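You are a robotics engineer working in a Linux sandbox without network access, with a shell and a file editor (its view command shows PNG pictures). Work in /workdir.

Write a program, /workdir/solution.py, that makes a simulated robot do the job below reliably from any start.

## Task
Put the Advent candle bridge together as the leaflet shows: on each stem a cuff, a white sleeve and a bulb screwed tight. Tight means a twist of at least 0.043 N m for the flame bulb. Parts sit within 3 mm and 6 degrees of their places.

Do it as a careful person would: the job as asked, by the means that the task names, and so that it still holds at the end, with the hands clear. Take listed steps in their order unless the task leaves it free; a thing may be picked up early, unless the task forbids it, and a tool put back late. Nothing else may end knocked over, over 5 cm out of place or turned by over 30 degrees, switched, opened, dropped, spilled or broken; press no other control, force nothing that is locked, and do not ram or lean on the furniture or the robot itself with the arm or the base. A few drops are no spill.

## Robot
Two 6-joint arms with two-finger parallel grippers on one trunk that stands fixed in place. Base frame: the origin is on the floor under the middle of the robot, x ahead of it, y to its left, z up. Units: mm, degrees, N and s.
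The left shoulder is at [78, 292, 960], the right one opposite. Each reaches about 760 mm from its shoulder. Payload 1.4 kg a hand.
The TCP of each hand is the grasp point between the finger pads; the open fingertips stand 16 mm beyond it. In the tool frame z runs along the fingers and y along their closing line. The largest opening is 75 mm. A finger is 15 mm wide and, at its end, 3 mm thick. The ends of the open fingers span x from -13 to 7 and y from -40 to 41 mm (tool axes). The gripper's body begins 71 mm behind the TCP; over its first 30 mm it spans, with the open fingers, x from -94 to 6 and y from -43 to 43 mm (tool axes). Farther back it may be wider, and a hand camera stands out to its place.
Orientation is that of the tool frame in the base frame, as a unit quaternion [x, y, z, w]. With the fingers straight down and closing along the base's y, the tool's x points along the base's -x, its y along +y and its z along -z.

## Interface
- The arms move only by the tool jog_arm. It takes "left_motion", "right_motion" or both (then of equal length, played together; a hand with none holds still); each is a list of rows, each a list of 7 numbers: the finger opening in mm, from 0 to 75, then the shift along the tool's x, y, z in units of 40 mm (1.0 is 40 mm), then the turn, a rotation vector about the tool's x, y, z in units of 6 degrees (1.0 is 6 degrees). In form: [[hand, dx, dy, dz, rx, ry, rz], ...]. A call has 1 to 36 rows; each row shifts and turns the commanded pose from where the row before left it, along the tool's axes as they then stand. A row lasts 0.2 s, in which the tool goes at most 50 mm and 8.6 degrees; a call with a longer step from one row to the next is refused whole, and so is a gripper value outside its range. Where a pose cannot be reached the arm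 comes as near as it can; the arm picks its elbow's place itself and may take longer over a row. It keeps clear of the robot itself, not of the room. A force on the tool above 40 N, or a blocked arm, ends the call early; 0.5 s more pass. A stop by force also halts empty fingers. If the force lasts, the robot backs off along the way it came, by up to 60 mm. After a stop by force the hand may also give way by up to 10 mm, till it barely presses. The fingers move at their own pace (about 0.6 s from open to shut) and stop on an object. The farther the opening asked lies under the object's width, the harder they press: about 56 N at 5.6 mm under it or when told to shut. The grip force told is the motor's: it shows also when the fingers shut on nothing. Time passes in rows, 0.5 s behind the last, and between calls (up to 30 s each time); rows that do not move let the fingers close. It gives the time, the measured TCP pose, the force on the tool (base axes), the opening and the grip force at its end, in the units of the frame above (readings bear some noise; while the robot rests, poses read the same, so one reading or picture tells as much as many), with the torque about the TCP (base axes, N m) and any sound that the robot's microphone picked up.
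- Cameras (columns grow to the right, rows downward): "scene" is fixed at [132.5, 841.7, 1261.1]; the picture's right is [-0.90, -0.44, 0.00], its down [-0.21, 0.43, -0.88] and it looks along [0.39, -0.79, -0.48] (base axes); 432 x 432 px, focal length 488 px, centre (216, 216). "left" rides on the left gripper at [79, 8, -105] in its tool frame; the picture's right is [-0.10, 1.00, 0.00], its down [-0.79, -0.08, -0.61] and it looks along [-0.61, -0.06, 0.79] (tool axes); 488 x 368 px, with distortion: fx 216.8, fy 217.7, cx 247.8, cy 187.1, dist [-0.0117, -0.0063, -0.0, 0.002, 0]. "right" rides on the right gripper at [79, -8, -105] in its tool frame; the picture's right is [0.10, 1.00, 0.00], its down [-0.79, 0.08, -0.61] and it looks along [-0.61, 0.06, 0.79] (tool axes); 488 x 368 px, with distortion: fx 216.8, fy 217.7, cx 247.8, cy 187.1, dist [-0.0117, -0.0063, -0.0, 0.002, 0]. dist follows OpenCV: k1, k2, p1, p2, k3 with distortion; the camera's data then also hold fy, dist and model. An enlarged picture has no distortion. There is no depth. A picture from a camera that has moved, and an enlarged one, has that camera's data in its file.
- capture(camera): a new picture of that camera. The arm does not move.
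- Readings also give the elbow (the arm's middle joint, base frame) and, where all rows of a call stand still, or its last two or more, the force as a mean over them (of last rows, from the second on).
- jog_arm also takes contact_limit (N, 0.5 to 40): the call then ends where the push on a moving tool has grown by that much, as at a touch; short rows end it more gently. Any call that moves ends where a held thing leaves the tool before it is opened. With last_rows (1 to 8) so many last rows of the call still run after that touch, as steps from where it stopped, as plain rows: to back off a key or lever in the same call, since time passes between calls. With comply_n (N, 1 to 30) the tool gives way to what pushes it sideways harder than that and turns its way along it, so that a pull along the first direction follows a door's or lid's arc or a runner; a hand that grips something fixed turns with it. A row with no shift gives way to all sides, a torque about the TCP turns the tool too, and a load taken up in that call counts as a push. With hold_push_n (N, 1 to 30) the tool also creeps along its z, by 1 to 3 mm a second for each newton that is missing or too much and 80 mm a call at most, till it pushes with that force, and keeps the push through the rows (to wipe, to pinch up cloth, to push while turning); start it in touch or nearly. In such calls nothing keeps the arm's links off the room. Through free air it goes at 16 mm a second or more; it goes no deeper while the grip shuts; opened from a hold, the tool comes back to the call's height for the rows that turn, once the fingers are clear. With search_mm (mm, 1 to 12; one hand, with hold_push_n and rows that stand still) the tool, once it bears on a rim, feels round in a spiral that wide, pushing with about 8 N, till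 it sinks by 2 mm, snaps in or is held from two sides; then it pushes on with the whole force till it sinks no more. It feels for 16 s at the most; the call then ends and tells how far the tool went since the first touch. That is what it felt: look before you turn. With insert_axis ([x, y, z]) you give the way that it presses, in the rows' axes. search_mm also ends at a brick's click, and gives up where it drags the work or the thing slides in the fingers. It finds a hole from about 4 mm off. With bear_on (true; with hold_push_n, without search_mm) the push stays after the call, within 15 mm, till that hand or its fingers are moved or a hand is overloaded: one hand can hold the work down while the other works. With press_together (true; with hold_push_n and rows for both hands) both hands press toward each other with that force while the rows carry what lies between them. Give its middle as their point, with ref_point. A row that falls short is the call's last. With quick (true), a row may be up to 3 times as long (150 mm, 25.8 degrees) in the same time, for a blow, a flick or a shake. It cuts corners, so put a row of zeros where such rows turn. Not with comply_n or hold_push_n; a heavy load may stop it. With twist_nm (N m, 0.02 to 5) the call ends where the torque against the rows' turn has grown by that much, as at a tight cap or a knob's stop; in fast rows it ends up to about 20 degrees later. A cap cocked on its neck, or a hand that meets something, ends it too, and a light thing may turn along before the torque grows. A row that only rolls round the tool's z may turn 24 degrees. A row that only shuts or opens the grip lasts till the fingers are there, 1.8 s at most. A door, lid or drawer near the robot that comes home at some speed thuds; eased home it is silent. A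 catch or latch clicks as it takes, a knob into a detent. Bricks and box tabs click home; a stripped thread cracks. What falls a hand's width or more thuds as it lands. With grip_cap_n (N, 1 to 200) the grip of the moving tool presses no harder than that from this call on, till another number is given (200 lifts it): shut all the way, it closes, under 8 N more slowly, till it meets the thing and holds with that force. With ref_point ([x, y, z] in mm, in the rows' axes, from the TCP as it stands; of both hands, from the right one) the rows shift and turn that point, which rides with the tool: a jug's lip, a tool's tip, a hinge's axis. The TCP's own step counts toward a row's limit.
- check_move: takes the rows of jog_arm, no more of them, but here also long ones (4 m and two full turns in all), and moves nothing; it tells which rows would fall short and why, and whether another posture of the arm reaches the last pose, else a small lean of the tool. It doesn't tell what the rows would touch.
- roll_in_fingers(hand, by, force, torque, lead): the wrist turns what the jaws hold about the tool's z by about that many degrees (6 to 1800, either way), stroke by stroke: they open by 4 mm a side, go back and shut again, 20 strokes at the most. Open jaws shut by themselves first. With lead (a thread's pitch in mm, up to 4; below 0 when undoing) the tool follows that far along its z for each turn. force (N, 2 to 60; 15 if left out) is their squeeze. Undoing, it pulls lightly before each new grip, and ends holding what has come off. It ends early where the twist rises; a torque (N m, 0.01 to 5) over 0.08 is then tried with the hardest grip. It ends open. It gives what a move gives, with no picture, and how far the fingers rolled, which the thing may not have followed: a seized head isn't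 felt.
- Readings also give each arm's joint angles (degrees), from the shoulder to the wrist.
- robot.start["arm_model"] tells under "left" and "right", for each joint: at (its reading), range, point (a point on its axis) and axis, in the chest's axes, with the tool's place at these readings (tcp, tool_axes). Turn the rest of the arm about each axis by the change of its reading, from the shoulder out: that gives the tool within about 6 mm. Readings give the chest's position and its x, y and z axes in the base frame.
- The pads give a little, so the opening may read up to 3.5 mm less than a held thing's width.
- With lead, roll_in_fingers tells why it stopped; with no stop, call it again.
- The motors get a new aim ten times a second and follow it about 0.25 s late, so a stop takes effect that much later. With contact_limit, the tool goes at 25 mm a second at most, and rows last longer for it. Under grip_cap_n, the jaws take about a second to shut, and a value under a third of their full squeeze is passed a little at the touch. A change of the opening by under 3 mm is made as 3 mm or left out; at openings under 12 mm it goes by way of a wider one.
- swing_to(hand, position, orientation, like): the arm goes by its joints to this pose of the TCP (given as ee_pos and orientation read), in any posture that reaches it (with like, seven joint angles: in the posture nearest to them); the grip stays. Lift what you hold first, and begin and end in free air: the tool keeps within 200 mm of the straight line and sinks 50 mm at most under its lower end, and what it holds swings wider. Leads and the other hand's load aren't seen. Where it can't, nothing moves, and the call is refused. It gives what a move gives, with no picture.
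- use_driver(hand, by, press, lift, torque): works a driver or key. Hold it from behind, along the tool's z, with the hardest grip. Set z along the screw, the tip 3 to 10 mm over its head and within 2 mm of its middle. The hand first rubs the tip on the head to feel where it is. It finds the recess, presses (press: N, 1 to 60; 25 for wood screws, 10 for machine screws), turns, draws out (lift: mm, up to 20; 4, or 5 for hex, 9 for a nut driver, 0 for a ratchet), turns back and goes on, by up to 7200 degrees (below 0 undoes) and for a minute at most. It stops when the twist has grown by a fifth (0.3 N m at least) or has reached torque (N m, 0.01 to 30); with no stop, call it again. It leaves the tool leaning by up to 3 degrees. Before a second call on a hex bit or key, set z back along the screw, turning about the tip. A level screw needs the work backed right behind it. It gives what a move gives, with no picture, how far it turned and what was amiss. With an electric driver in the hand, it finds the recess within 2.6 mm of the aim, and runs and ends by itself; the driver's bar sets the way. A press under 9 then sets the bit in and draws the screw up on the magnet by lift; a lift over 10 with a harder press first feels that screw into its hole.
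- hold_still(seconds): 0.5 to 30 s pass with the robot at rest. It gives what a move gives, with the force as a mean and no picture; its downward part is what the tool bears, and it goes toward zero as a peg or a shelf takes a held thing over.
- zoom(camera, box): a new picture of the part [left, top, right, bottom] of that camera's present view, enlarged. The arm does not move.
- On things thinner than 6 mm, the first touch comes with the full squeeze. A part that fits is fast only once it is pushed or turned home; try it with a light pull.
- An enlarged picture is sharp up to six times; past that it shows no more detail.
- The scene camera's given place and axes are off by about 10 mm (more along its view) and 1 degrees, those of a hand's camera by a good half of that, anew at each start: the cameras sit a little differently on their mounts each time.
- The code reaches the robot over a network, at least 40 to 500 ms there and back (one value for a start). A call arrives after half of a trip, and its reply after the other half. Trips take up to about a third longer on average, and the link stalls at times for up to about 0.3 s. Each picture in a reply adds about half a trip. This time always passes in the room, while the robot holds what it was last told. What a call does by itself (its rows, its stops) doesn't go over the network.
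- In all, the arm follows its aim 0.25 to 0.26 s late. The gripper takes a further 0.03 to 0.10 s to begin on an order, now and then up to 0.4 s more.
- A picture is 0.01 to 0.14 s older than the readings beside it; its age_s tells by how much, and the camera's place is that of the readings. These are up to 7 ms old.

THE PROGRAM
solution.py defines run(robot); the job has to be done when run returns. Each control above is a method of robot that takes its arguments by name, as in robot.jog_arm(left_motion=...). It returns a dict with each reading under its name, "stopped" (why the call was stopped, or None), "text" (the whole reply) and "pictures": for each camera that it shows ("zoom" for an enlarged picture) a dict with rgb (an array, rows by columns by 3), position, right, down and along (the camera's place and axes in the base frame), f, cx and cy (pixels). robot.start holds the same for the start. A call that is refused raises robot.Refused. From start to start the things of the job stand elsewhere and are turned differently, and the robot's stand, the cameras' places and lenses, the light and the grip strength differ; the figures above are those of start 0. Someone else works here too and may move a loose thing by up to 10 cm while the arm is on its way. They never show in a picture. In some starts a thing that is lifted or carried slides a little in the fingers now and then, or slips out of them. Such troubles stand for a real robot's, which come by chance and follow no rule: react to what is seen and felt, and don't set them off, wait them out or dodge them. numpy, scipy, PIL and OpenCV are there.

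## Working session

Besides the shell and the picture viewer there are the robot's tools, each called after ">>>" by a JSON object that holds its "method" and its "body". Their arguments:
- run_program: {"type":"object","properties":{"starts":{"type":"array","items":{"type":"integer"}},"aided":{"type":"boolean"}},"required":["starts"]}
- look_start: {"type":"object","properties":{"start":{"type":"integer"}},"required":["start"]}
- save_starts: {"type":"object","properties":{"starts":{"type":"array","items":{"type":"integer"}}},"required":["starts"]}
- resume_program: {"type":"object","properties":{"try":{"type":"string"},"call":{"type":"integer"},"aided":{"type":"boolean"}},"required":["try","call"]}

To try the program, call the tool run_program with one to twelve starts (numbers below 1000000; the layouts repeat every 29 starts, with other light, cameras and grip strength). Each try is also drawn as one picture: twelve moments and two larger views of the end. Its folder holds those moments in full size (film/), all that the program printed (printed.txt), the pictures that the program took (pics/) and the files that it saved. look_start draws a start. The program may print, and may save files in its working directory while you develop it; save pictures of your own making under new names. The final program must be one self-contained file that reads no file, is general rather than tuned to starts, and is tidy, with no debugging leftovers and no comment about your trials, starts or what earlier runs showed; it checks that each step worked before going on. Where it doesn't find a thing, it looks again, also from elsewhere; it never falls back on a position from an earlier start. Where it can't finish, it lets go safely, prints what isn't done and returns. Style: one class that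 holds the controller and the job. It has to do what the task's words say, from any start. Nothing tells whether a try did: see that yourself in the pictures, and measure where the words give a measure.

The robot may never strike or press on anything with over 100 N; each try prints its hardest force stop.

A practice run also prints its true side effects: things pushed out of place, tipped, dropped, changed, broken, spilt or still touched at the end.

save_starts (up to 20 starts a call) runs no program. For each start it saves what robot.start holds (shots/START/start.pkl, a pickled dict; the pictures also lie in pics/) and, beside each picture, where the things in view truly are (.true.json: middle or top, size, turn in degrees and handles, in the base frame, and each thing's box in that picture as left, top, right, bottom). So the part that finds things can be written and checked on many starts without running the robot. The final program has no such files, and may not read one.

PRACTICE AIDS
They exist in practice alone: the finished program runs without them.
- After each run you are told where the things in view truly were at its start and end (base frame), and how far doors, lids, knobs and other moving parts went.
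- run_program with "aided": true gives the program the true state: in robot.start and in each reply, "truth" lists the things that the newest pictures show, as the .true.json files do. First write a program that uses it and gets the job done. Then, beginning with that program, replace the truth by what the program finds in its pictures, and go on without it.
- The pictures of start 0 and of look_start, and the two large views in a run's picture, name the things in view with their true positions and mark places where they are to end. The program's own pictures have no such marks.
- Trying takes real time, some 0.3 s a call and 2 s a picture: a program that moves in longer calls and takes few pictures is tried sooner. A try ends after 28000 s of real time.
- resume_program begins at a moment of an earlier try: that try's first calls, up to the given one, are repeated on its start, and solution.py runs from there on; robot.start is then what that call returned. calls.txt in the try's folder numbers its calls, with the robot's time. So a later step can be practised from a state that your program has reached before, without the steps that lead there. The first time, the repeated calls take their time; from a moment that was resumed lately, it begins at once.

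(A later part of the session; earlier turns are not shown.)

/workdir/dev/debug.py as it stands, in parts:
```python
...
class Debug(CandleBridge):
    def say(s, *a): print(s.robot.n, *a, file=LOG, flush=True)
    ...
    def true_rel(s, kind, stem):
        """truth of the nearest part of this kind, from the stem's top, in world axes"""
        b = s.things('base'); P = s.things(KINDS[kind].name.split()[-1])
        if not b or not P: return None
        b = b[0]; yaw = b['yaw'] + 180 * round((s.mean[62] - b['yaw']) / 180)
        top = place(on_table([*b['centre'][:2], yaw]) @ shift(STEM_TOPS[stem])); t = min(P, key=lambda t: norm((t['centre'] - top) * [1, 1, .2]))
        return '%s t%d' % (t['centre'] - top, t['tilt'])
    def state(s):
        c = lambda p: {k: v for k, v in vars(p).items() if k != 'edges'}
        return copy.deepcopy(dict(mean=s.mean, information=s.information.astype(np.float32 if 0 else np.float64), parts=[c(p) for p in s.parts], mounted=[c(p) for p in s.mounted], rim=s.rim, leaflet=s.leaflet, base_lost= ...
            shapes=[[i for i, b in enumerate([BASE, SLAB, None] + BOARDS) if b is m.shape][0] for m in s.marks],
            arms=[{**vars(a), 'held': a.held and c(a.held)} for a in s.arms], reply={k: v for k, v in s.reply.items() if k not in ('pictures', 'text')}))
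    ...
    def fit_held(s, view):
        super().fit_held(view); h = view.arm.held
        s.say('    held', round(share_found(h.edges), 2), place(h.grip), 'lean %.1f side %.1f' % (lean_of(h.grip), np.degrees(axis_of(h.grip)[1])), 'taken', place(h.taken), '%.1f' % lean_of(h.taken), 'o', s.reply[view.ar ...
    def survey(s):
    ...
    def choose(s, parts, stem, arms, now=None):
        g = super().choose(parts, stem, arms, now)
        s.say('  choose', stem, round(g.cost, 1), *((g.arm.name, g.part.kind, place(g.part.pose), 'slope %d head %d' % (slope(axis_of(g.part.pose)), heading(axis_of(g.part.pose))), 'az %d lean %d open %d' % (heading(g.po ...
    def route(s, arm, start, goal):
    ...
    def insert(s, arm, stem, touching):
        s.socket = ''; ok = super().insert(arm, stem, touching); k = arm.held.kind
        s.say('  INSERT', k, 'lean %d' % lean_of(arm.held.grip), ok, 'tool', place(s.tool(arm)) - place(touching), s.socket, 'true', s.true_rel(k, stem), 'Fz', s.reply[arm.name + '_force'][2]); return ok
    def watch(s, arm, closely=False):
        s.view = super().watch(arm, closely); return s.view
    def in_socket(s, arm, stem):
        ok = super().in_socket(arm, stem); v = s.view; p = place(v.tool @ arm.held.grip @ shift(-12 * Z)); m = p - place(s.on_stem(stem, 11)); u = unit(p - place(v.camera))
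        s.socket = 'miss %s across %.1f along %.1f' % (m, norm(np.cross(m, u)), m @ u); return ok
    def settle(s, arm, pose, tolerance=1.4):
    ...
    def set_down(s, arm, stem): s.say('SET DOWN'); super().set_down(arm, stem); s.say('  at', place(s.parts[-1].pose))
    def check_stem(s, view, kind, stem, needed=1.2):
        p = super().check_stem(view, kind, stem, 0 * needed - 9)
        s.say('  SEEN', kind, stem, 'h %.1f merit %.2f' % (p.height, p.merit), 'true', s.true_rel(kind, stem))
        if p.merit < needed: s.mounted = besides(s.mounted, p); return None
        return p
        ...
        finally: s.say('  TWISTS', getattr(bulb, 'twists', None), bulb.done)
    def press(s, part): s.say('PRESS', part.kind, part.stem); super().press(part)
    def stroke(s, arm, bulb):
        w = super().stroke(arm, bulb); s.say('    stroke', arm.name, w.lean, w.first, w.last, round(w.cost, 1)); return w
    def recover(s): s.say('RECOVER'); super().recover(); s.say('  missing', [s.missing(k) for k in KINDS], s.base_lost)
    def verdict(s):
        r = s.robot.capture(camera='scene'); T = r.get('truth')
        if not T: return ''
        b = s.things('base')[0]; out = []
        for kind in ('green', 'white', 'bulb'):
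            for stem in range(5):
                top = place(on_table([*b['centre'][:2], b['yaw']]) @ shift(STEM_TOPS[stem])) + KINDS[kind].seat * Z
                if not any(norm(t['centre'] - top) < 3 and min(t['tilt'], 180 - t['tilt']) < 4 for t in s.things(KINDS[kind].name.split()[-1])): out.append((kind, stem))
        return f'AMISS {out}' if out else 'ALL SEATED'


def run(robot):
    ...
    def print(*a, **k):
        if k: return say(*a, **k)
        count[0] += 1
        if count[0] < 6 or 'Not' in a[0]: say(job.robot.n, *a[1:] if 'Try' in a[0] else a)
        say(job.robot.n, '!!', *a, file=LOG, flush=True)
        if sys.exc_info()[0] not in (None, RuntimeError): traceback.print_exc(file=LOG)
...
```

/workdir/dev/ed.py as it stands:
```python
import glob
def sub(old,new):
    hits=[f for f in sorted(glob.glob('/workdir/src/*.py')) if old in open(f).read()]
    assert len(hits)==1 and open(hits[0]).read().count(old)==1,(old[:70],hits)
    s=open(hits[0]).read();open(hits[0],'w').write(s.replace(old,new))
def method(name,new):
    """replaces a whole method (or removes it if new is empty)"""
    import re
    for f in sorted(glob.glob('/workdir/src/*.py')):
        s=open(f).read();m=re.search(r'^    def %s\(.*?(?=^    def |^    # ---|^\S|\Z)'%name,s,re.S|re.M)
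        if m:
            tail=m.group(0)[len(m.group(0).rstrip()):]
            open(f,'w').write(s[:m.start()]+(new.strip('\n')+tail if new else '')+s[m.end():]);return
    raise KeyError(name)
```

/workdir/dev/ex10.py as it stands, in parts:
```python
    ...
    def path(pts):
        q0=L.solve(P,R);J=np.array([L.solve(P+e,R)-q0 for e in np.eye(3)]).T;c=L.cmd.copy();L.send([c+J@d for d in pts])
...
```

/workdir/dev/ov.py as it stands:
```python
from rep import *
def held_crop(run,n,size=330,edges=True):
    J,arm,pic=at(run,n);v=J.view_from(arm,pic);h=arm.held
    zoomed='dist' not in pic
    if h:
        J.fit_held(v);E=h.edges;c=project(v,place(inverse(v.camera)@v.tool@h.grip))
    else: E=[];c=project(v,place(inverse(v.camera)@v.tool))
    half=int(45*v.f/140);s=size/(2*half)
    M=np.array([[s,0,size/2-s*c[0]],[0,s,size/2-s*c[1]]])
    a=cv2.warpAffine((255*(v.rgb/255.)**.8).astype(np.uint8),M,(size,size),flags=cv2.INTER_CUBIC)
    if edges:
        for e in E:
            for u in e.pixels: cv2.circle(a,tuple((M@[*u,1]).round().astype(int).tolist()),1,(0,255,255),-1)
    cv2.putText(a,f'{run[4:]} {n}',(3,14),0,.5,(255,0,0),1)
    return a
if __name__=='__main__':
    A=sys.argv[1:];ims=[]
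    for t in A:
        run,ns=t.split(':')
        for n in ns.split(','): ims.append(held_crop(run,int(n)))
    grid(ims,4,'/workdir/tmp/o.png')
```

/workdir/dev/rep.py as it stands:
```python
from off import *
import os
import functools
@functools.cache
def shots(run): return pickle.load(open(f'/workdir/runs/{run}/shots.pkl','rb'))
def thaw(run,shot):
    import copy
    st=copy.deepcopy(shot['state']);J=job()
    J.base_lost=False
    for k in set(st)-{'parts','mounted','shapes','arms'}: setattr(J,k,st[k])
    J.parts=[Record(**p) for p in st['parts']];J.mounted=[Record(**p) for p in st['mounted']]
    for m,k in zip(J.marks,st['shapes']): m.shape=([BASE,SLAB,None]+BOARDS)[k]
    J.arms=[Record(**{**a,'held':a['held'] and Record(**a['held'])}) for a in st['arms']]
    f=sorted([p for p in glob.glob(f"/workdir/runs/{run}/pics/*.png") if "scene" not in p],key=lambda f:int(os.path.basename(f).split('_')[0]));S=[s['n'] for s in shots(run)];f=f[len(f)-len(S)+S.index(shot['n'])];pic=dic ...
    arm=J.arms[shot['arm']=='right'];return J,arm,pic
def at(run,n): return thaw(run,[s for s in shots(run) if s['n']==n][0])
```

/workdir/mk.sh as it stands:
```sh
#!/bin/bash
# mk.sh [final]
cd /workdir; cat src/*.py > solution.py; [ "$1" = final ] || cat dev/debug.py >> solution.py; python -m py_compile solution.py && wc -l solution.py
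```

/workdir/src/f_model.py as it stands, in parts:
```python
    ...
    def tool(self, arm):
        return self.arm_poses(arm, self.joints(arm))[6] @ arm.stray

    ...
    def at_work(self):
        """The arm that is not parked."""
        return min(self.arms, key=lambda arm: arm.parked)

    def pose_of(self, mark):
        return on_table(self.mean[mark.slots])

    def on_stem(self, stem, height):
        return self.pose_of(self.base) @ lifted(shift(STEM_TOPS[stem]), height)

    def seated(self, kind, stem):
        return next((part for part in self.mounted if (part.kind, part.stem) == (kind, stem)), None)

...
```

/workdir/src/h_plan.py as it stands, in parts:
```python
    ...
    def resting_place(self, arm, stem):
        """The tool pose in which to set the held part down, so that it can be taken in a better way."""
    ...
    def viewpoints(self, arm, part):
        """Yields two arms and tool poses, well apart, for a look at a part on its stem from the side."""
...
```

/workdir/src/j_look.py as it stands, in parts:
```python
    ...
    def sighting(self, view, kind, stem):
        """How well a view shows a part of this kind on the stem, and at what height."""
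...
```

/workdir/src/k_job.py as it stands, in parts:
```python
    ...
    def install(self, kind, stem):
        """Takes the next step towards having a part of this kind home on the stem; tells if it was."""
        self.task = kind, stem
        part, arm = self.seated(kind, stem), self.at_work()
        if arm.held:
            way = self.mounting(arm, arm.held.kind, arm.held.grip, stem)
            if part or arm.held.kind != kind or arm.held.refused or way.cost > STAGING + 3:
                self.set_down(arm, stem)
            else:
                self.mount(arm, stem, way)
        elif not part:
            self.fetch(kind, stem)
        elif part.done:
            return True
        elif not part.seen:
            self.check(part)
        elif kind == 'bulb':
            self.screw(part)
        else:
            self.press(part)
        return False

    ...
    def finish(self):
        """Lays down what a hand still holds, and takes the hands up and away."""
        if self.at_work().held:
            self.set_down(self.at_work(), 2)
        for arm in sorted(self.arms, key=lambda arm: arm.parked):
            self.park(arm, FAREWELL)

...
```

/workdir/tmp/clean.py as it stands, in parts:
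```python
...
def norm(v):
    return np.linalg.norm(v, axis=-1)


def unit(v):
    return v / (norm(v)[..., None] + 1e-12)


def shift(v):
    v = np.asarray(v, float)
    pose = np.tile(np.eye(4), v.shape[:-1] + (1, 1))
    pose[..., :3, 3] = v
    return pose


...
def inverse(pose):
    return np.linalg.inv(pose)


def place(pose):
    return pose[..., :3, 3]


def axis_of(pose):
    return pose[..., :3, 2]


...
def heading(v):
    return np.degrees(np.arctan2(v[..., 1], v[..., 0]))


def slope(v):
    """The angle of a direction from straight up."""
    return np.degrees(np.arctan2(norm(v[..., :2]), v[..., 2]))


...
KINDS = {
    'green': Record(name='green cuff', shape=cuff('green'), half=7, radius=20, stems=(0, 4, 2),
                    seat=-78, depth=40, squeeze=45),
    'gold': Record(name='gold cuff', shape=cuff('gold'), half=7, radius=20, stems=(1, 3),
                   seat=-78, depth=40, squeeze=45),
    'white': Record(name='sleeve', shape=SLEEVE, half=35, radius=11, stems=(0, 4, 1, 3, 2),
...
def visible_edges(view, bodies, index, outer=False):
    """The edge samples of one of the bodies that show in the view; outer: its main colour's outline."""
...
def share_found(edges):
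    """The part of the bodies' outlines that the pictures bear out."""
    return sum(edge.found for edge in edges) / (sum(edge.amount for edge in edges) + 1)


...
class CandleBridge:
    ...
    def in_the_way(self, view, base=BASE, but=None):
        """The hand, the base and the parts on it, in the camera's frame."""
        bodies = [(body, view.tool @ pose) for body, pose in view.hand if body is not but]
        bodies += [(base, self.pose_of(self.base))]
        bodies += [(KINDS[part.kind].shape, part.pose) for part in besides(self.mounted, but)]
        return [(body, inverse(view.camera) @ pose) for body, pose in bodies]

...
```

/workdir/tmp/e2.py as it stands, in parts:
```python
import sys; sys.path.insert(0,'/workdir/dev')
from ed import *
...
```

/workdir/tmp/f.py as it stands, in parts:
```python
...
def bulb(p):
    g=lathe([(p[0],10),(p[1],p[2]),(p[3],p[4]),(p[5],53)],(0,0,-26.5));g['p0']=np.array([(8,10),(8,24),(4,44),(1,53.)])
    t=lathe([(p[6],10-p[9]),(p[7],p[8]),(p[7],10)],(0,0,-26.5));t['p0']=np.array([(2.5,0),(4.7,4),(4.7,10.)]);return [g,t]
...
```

```bash
cd /workdir && cat > tmp/e3.py <<'EOF'
import sys; sys.path.insert(0,'/workdir/dev')
from ed import *
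sub("""    def pose_of(self, mark):""","""    def holding(self):
        return next((arm for arm in self.arms if arm.held), None)

    def pose_of(self, mark):""")
sub("""        part, arm = self.seated(kind, stem), self.at_work()
        if arm.held:
""","""        part, arm = self.seated(kind, stem), self.holding()
        if arm:
""")
sub("""        if self.at_work().held:
            self.set_down(self.at_work(), 2)
""","""        if self.holding():
            self.set_down(self.holding(), 2)
""")
EOF
python tmp/e3.py
python - <<'EOF'
import re
s=open('/workdir/dev/debug.py').read()
s=s.replace("task=s.task, misses=s.misses,","task=s.task, misses=s.misses, searches=s.searches,")
s=s.replace("round(share_found(h.edges), 2), place(h.grip)","round(h.quality, 2), place(h.grip)")
s=s.replace("""    def watch(s, arm, closely=False):
        s.view = super().watch(arm, closely); return s.view
    def in_socket(s, arm, stem):
        ok = super().in_socket(arm, stem); v = s.view; p = place(v.tool @ arm.held.grip @ shift(-12 * Z)); m = p - place(s.on_stem(stem, 11)); u = unit(p - place(v.camera))
""","""    def watch(s, arm):
        s.view = super().watch(arm); return s.view
    def in_socket(s, arm, stem, sunk):
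        ok = super().in_socket(arm, stem, sunk); v = s.view; p = place(v.tool @ arm.held.grip @ shift(-18 * Z)); m = p - place(s.on_stem(stem, 5)); u = unit(p - place(v.camera))
""")
a=s.index("    def check_stem(");b=s.index("    def press(")
s=s[:a]+'''    def sighting(s, view, kind, stem):
        r = super().sighting(view, kind, stem)
        s.say('  SEEN', kind, stem, 'merit %.2f h %.1f' % r, 'true', s.true_rel(kind, stem)); return r
    def turn_bulb(s, arm, poses):
        r = super().turn_bulb(arm, poses); s.felt.append(round(r, 2)); return r
    def screw(s, bulb):
        s.say('SCREW', bulb.stem); s.felt = []
        try: super().screw(bulb)
        finally: s.say('  TWISTS', s.felt, bulb.done)
'''+s[b:]
s=s.replace("w.lean, w.first, w.last","w.lean, w.start, w.end")
s=s.replace("""        r = s.robot.capture(camera='scene'); T = r.get('truth')
        if not T: return ''
""","""        T = [t for c in ('scene', 'left', 'right') for t in s.robot.capture(camera=c).get('truth', [])]
        if not T: return ''
        s.robot.last = dict(truth=T)
""")
s=s.replace("a[1:] if 'Try' in a[0] else a","a[1:] if 'Mis' in a[0] else a")
s=s.replace("'' if g.push is None else f'PUSH {g.push}')","('ASKEW' if g.askew else '') if g.push is None else f'PUSH {g.push}')")
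open('/workdir/dev/debug.py','w').write(s)
s=open('/workdir/dev/rep.py').read()
s=s.replace("f=f[len(f)-len(S)+S.index(shot['n'])]","f=f[2+S.index(shot['n'])]")
s=s.replace("J.parts=[Record(**p) for p in st['parts']];J.mounted=[Record(**p) for p in st['mounted']]","J.parts=[Record(**p) for p in st['parts']];J.mounted=[Record(**p) for p in st['mounted']]")
open('/workdir/dev/rep.py','w').write(s)
s=open('/workdir/dev/ov.py').read()
s=s.replace("J.fit_held(v);E=h.edges;","J.fit_held(v);body=KINDS[h.kind].shape;E=[visible_edges(v,[(body,inverse(v.camera)@v.tool@h.grip)]+J.in_the_way(v,but=body),0)];")
s=s.replace("f'{run[4:]} {n}'","f'{run[4:]} {n} q{h.quality if h else 0:.2f}'")
open('/workdir/dev/ov.py','w').write(s)
EOF
ls runs/025_start2/pics | head -5; ls runs/025_start2/pics | wc -l; cd dev; export OMP_NUM_THREADS=1; cat > t7.py <<'EOF'
from rep import *
print(len(shots('025_start2')))
for r in sorted(glob.glob('/workdir/runs/025_*')):
    run=os.path.basename(r)
    L=open(r+'/log.txt').read().split('\n')
    for i,l in enumerate(L):
        if 'SET DOWN' in l:
            n=int(l.split()[0]);S=[s for s in shots(run) if s['n']<=n][-1]
            J,arm,pic=thaw(run,S)
            if not arm.held: arm=J.holding()
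            if not arm: continue
            t=time.time();p=J.resting_place(arm,J.task[1]);h=arm.held
            a=axis_of(h.grip)
            if p is None: print(run,n,h.kind,'NONE');continue
            print(run,n,h.kind,'griplean %d'%np.degrees(np.arctan2(-a[0],-a[2])),'tool',place(p),'slope',round(slope(-axis_of(p))),'part slope',round(slope(axis_of(p@h.grip))),'z',place(p@h.grip)[2].round(1),round(time.time()-t,1),'| was',L[i+1][:80])
EOF
python t7.py
```

```text
000_left.json
000_left.png
000_right.json
000_right.png
000_scene.json
392
192
025_start1 629 bulb griplean 145 tool [354.66 139.19 758.92] slope 45 part slope 101 z 750.3 4.0 | was 632     held 0.82 [-0.5  0.1 14.2] lean 145.9 side -0.1 taken [-1.6  0.6 13.8] 1
025_start1 892 bulb griplean 141 tool [ 352.9  -153.49  757.82] slope 45 part slope 96 z 748.8 3.9 | was 896     held 0.71 [ 3.5 -0.5  9.8] lean 138.9 side -0.8 taken [ 2.5  0.4 10.2] 1
025_start1 918 bulb NONE
025_start1 1034 bulb griplean 140 tool [ 350.16 -145.46  756.26] slope 45 part slope 96 z 748.5 3.9 | was 1038     held 0.63 [-0.9 -0.3 13.5] lean 136.6 side -0.2 taken [-0.9 -0.7 13.3] 
025_start10 714 bulb griplean 140 tool [416.16 337.56 764.99] slope 45 part slope 95 z 756.3 3.4 | was 717     held 0.8 [-2.4  0.2 16.1] lean 142.9 side -0.5 taken [-3.  -0.7 15.3] 14
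025_start18 810 bulb griplean -120 tool [421.55 351.91 764.97] slope 25 part slope 95 z 756.3 3.0 | was 813     held 0.89 [ 1.1 -0.6 10.5] lean -120.0 side -0.5 taken [-0.1  0.2  9.5] 
025_start2 911 bulb griplean -39 tool [356.93 174.17 767.26] slope 45 part slope 84 z 751.9 4.7 | was 911 !! Trying again: there is no room to set a part down
025_start2 912 bulb griplean -39 tool [356.93 174.17 767.26] slope 45 part slope 84 z 751.9 4.9 | was 912 !! Trying again: there is no room to set a part down
025_start2 913 bulb griplean -39 tool [356.93 174.17 767.26] slope 45 part slope 84 z 751.9 4.9 | was 913 !! Trying again: there is no room to set a part down
025_start2 914 bulb griplean -39 tool [356.93 174.17 767.26] slope 45 part slope 84 z 751.9 5.0 | was 914 !! Trying again: there is no room to set a part down
025_start2 915 bulb griplean -39 tool [356.93 174.17 767.26] slope 45 part slope 84 z 751.9 4.8 | was 915 !! Trying again: there is no room to set a part down
025_start2 916 bulb griplean -39 tool [356.93 174.17 767.26] slope 45 part slope 84 z 751.9 4.9 | was 916 !! Trying again: there is no room to set a part down
025_start2 917 bulb griplean -39 tool [356.93 174.17 767.26] slope 45 part slope 84 z 751.9 4.9 | was 917 !! Trying again: there is no room to set a part down
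025_start2 918 bulb griplean -39 tool [356.93 174.17 767.26] slope 45 part slope 84 z 751.9 4.8 | was 918 !! Trying again: there is no room to set a part down
025_start2 919 bulb griplean -39 tool [356.93 174.17 767.26] slope 45 part slope 84 z 751.9 4.9 | was 919 !! Trying again: there is no room to set a part down
025_start2 920 bulb griplean -39 tool [356.93 174.17 767.26] slope 45 part slope 84 z 751.9 4.8 | was 920 !! Trying again: there is no room to set a part down
025_start2 921 bulb griplean -39 tool [356.93 174.17 767.26] slope 45 part slope 84 z 751.9 5.0 | was 921 !! Trying again: there is no room to set a part down
025_start2 922 bulb griplean -39 tool [356.93 174.17 767.26] slope 45 part slope 84 z 751.9 4.9 | was 922 !! Trying again: there is no room to set a part down
025_start2 923 bulb griplean -39 tool [356.93 174.17 767.26] slope 45 part slope 84 z 751.9 4.8 | was 923 !! Trying again: there is no room to set a part down
025_start2 924 bulb griplean -39 tool [356.93 174.17 767.26] slope 45 part slope 84 z 751.9 5.0 | was 924 !! Trying again: there is no room to set a part down
025_start2 925 bulb griplean -39 tool [356.93 174.17 767.26] slope 45 part slope 84 z 751.9 5.0 | was 925 !! Trying again: there is no room to set a part down
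025_start2 925 bulb griplean -39 tool [356.93 174.17 767.26] slope 45 part slope 84 z 751.9 4.9 | was 925 !! Trying again: there is no room to set a part down
025_start2 926 bulb griplean -39 tool [356.93 174.17 767.26] slope 45 part slope 84 z 751.9 4.5 | was 926 !! Trying again: there is no room to set a part down
025_start2 927 bulb griplean -39 tool [356.93 174.17 767.26] slope 45 part slope 84 z 751.9 4.8 | was 927 !! Trying again: there is no room to set a part down
025_start26 570 bulb griplean 125 tool [ 377.2  -370.82  766.1 ] slope 30 part slope 95 z 756.3 3.7 | was 574     held 0.87 [-1.1  0.3 12.3] lean 126.0 side -0.6 taken [-1.3 -0.4 12.1] 1
025_start26 838 bulb griplean 141 tool [ 333.1  -192.34  757.25] slope 45 part slope 97 z 748.9 4.8 | was 842     held 0.82 [-1.1 -0.  12.6] lean 140.7 side -0.7 taken [-0.9 -0.8 12.7] 1
025_start3 799 bulb griplean 125 tool [ 328.6  -152.51  757.1 ] slope 30 part slope 95 z 748.3 4.0 | was 803     held 0.83 [-1.7  0.  11.8] lean 125.7 side 0.3 taken [-2.2 -0.8 11.5] 12
025_start5 252 white griplean 19 tool [375.91 218.62 795.63] slope 19 part slope 0 z 775.0 5.0 | was 255     held 0.66 [ 2.8  0.  25. ] lean 9.8 side -0.8 taken [ 2.5  0.5 24.8] 9.5
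025_start5 763 bulb griplean 136 tool [334.93 514.83 757.31] slope 41 part slope 95 z 748.3 4.3 | was 768     held 0.73 [-1.2 -0.1 14.5] lean 141.7 side -0.5 taken [-1.9  0.  13.8] 1
025_start6 1136 bulb griplean 131 tool [ 350.52 -107.03  756.75] slope 36 part slope 95 z 748.3 4.5 | was 1140     held 0.73 [-0.5 -0.4 12.8] lean 128.8 side 0.4 taken [-2.   1.3 12. ] 1
025_start7 283 white griplean 10 tool [ 310.85 -136.92  798.79] slope 11 part slope 0 z 775.0 5.3 | was 286     held 0.62 [ 3.1  0.  23.5] lean 9.5 side -0.6 taken [ 3.4 -0.1 24.2] 9.0
025_start7 849 bulb griplean 140 tool [374.09 274.46 756.37] slope 45 part slope 96 z 748.5 4.5 | was 853     held 0.8 [ 0.7  0.1 12.2] lean 140.1 side -0.2 taken [-0.5  0.4 11.5] 14
```

```bash
cd /workdir && export OMP_NUM_THREADS=1; awk '$1>=896 && $1<=935' runs/025_start1/log.txt | cut -c1-190; cd dev; cat > t8.py <<'EOF'
from rep import *
run='025_start1';S=[s for s in shots(run) if s['n']<=918][-1]
J,arm,pic=thaw(run,S);arm=J.holding();print(S['n'],arm.held.grip, J.base_lost)
EOF
python t8.py
```

```text
896     held 0.71 [ 3.5 -0.5  9.8] lean 138.9 side -0.8 taken [ 2.5  0.4 10.2] 141.5 o 15.8
896     look 0 0.64 217 stray [-0. -0.  0.] base [ 441.8   50.5 -100.6] MOVED [60]
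896 !! Trying again: the base is not where it was
896 RECOVER
903     look 0 0.0 0 stray [0. 0. 0.] base [ 441.8   50.5 -100.6]
906     look 0 0.0 0 stray [-0. -0.  0.] base [ 441.8   50.5 -100.6]
909     look 0 0.0 0 stray [0. 0. 0.] base [ 441.8   50.5 -100.6]
913     look 0 0.0 0 stray [ 0.  0. -0.] base [ 441.8   50.5 -100.6]
918     held 0.83 [ 4.1 -0.3 10.6] lean 141.6 side 0.2 taken [ 2.5  0.4 10.2] 141.5 o 15.8
918     look 1 0.88 304 stray [0. 0. 0.] base [ 440.1   50.2 -101.1]
918   missing [0, 0, 0, 0] False
918 SET DOWN
921     held 0.68 [ 4.1 -0.1  9.9] lean 140.8 side -0.6 taken [ 2.5  0.4 10.2] 141.5 o 15.8
921     look 1 0.82 221 stray [-0.5 -0.6  0.2] base [ 440.9   50.4 -101. ]
926   at [ 355.9 -157.4  748.3]
926   choose 3 1.2 right bulb [ 355.9 -157.4  748.3] slope 94 head -60 az -60 lean -30 open 28 
932     look 1 0.9 324 stray [-1.1 -0.3 -0.3] base [ 441.4   50.9 -100.9]
933   choose 3 1.3 right bulb [ 356.6 -157.3  748.5] slope 93 head -60 az -60 lean -30 open 28 
918 [[ 0.75 -0.01 -0.66  3.49]
 [-0.    1.   -0.01 -0.5 ]
 [ 0.66  0.01  0.75  9.77]
 [ 0.    0.    0.    1.  ]] True
```

```bash
cd /workdir/dev && export OMP_NUM_THREADS=1; cat > t9.py <<'EOF'
from rep import *
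for run in ('025_start0','025_start7','025_start18','025_start3'):
    S=shots(run)[-8];J,arm,pic=thaw(run,S);print(run,J.mean[60:63],len(J.mounted))
    for p in J.mounted:
        t=time.time();V=list(J.viewpoints(arm,p))
        o=[]
        for a,pose in V:
            lens=shift([79,8*a.side,-105]);cam=place(pose@lens);seat=place(p.pose);d=seat-cam
            alongv=pose[:3,:3]@[-.61,0,.79]
            o.append('%s az%d el%d d%d off%d'%(a.name,heading(d),slope(d)-90,norm(d),np.degrees(np.arccos(unit(d)@alongv))))
        print('  ',p.kind,p.stem,o,round(time.time()-t,1))
EOF
python t9.py
```

```text
025_start0 [410.41  21.25 -69.67] 14
   green 0 ['left az12 el37 d242 off6', 'left az-17 el37 d242 off6'] 0.0
   green 4 ['right az17 el37 d242 off6', 'right az47 el37 d242 off6'] 0.0
   green 2 ['left az12 el37 d242 off6', 'left az-17 el37 d242 off6'] 0.1
   gold 1 ['left az12 el37 d242 off6', 'left az42 el37 d242 off6'] 0.0
   gold 3 ['left az12 el37 d242 off6', 'left az-17 el37 d242 off6'] 0.0
   white 0 ['left az12 el36 d197 off5', 'left az-17 el36 d197 off5'] 0.0
   white 4 ['right az32 el36 d197 off5', 'left az-2 el37 d242 off6'] 0.0
   white 1 ['left az12 el36 d197 off5', 'left az42 el36 d197 off5'] 0.0
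   white 3 ['left az12 el36 d197 off5', 'right az47 el36 d197 off5'] 0.0
   white 2 ['left az12 el36 d197 off5', 'left az-17 el36 d197 off5'] 0.0
   bulb 0 ['left az12 el31 d197 off5', 'left az42 el31 d197 off5'] 0.0
   bulb 4 ['left az-2 el16 d197 off5', 'right az32 el31 d197 off5'] 0.0
   bulb 1 ['left az12 el16 d197 off5', 'left az-17 el16 d197 off5'] 0.0
   bulb 3 ['left az12 el16 d197 off5', 'left az-17 el16 d197 off5'] 0.0
025_start7 [ 444.03 -196.6    72.49] 14
   green 0 ['right az-12 el37 d242 off6', 'right az17 el37 d242 off6'] 0.0
   green 4 ['left az-17 el37 d242 off6', 'left az-47 el37 d242 off6'] 0.0
   green 2 ['right az-12 el37 d242 off6', 'right az-42 el37 d242 off6'] 0.0
   gold 1 ['right az-12 el37 d242 off6', 'right az-42 el37 d242 off6'] 0.0
   gold 3 ['left az-32 el37 d242 off6', 'right az2 el37 d242 off6'] 0.0
   white 0 ['right az-12 el36 d197 off5', 'right az17 el36 d197 off5'] 0.0
   white 4 ['left az-32 el36 d197 off5', 'right az2 el37 d242 off6'] 0.0
   white 1 ['right az-12 el36 d197 off5', 'right az-42 el36 d197 off5'] 0.0
   white 3 ['right az-12 el36 d197 off5', 'right az-42 el36 d197 off5'] 0.0
   white 2 ['right az-12 el36 d197 off5', 'right az-42 el36 d197 off5'] 0.0
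   bulb 0 ['right az-12 el31 d197 off5', 'right az-42 el16 d197 off5'] 0.0
   bulb 4 ['left az-17 el16 d197 off5', 'left az-47 el16 d197 off5'] 0.0
   bulb 1 ['right az-12 el31 d197 off5', 'left az-46 el17 d242 off6'] 0.0
   bulb 3 ['left az-17 el16 d197 off5', 'left az-47 el16 d197 off5'] 0.0
025_start18 [377.99  28.11  85.43] 14
   green 0 ['left az-2 el37 d242 off6', 'right az32 el37 d242 off6'] 0.0
   green 4 ['left az-2 el37 d242 off6', 'left az-32 el37 d242 off6'] 0.0
   green 2 ['left az-2 el37 d242 off6', 'left az-32 el37 d242 off6'] 0.0
   gold 1 ['left az-2 el37 d242 off6', 'left az-32 el37 d242 off6'] 0.0
   gold 3 ['left az-2 el37 d242 off6', 'left az-32 el37 d242 off6'] 0.0
   white 0 ['left az-2 el36 d197 off5', 'left az-32 el37 d242 off6'] 0.0
   white 4 ['left az-17 el36 d197 off5', 'left az12 el37 d242 off6'] 0.0
   white 1 ['left az-2 el36 d197 off5', 'left az-32 el36 d197 off5'] 0.1
   white 3 ['left az-2 el36 d197 off5', 'left az-32 el36 d197 off5'] 0.0
   white 2 ['left az-2 el36 d197 off5', 'left az-32 el36 d197 off5'] 0.0
   bulb 0 ['left az-2 el16 d197 off5', 'left az-32 el16 d197 off5'] 0.0
   bulb 4 ['left az-2 el31 d197 off5', 'left az-32 el31 d197 off5'] 0.0
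   bulb 1 ['left az-2 el16 d197 off5', 'left az-32 el16 d197 off5'] 0.0
   bulb 3 ['left az-2 el16 d197 off5', 'left az-32 el31 d197 off5'] 0.0
025_start3 [410.42  -9.98 -64.43] 14
   green 0 ['right az32 el37 d242 off6', 'right az2 el37 d242 off6'] 0.0
   green 4 ['right az32 el37 d242 off6', 'right az62 el37 d242 off6'] 0.0
   green 2 ['right az32 el37 d242 off6', 'right az2 el37 d242 off6'] 0.0
   gold 1 ['right az32 el37 d242 off6', 'right az2 el37 d242 off6'] 0.0
   gold 3 ['right az32 el37 d242 off6', 'right az2 el37 d242 off6'] 0.0
   white 0 ['right az17 el36 d197 off5', 'right az47 el37 d242 off6'] 0.0
   white 4 ['right az32 el36 d197 off5', 'right az2 el37 d242 off6'] 0.0
   white 1 ['right az32 el36 d197 off5', 'right az2 el36 d197 off5'] 0.0
   white 3 ['right az32 el36 d197 off5', 'right az2 el36 d197 off5'] 0.0
   white 2 ['right az32 el36 d197 off5', 'right az2 el36 d197 off5'] 0.0
   bulb 0 ['right az32 el16 d197 off5', 'right az2 el16 d197 off5'] 0.0
   bulb 4 ['right az32 el16 d197 off5', 'right az2 el16 d197 off5'] 0.0
   bulb 1 ['right az32 el16 d197 off5', 'right az2 el16 d197 off5'] 0.0
   bulb 3 ['right az32 el16 d197 off5', 'right az2 el16 d197 off5'] 0.0
```

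```bash
cd /workdir && ./mk.sh && cp -r src tmp/src_v3
```

```text
1975 solution.py
```

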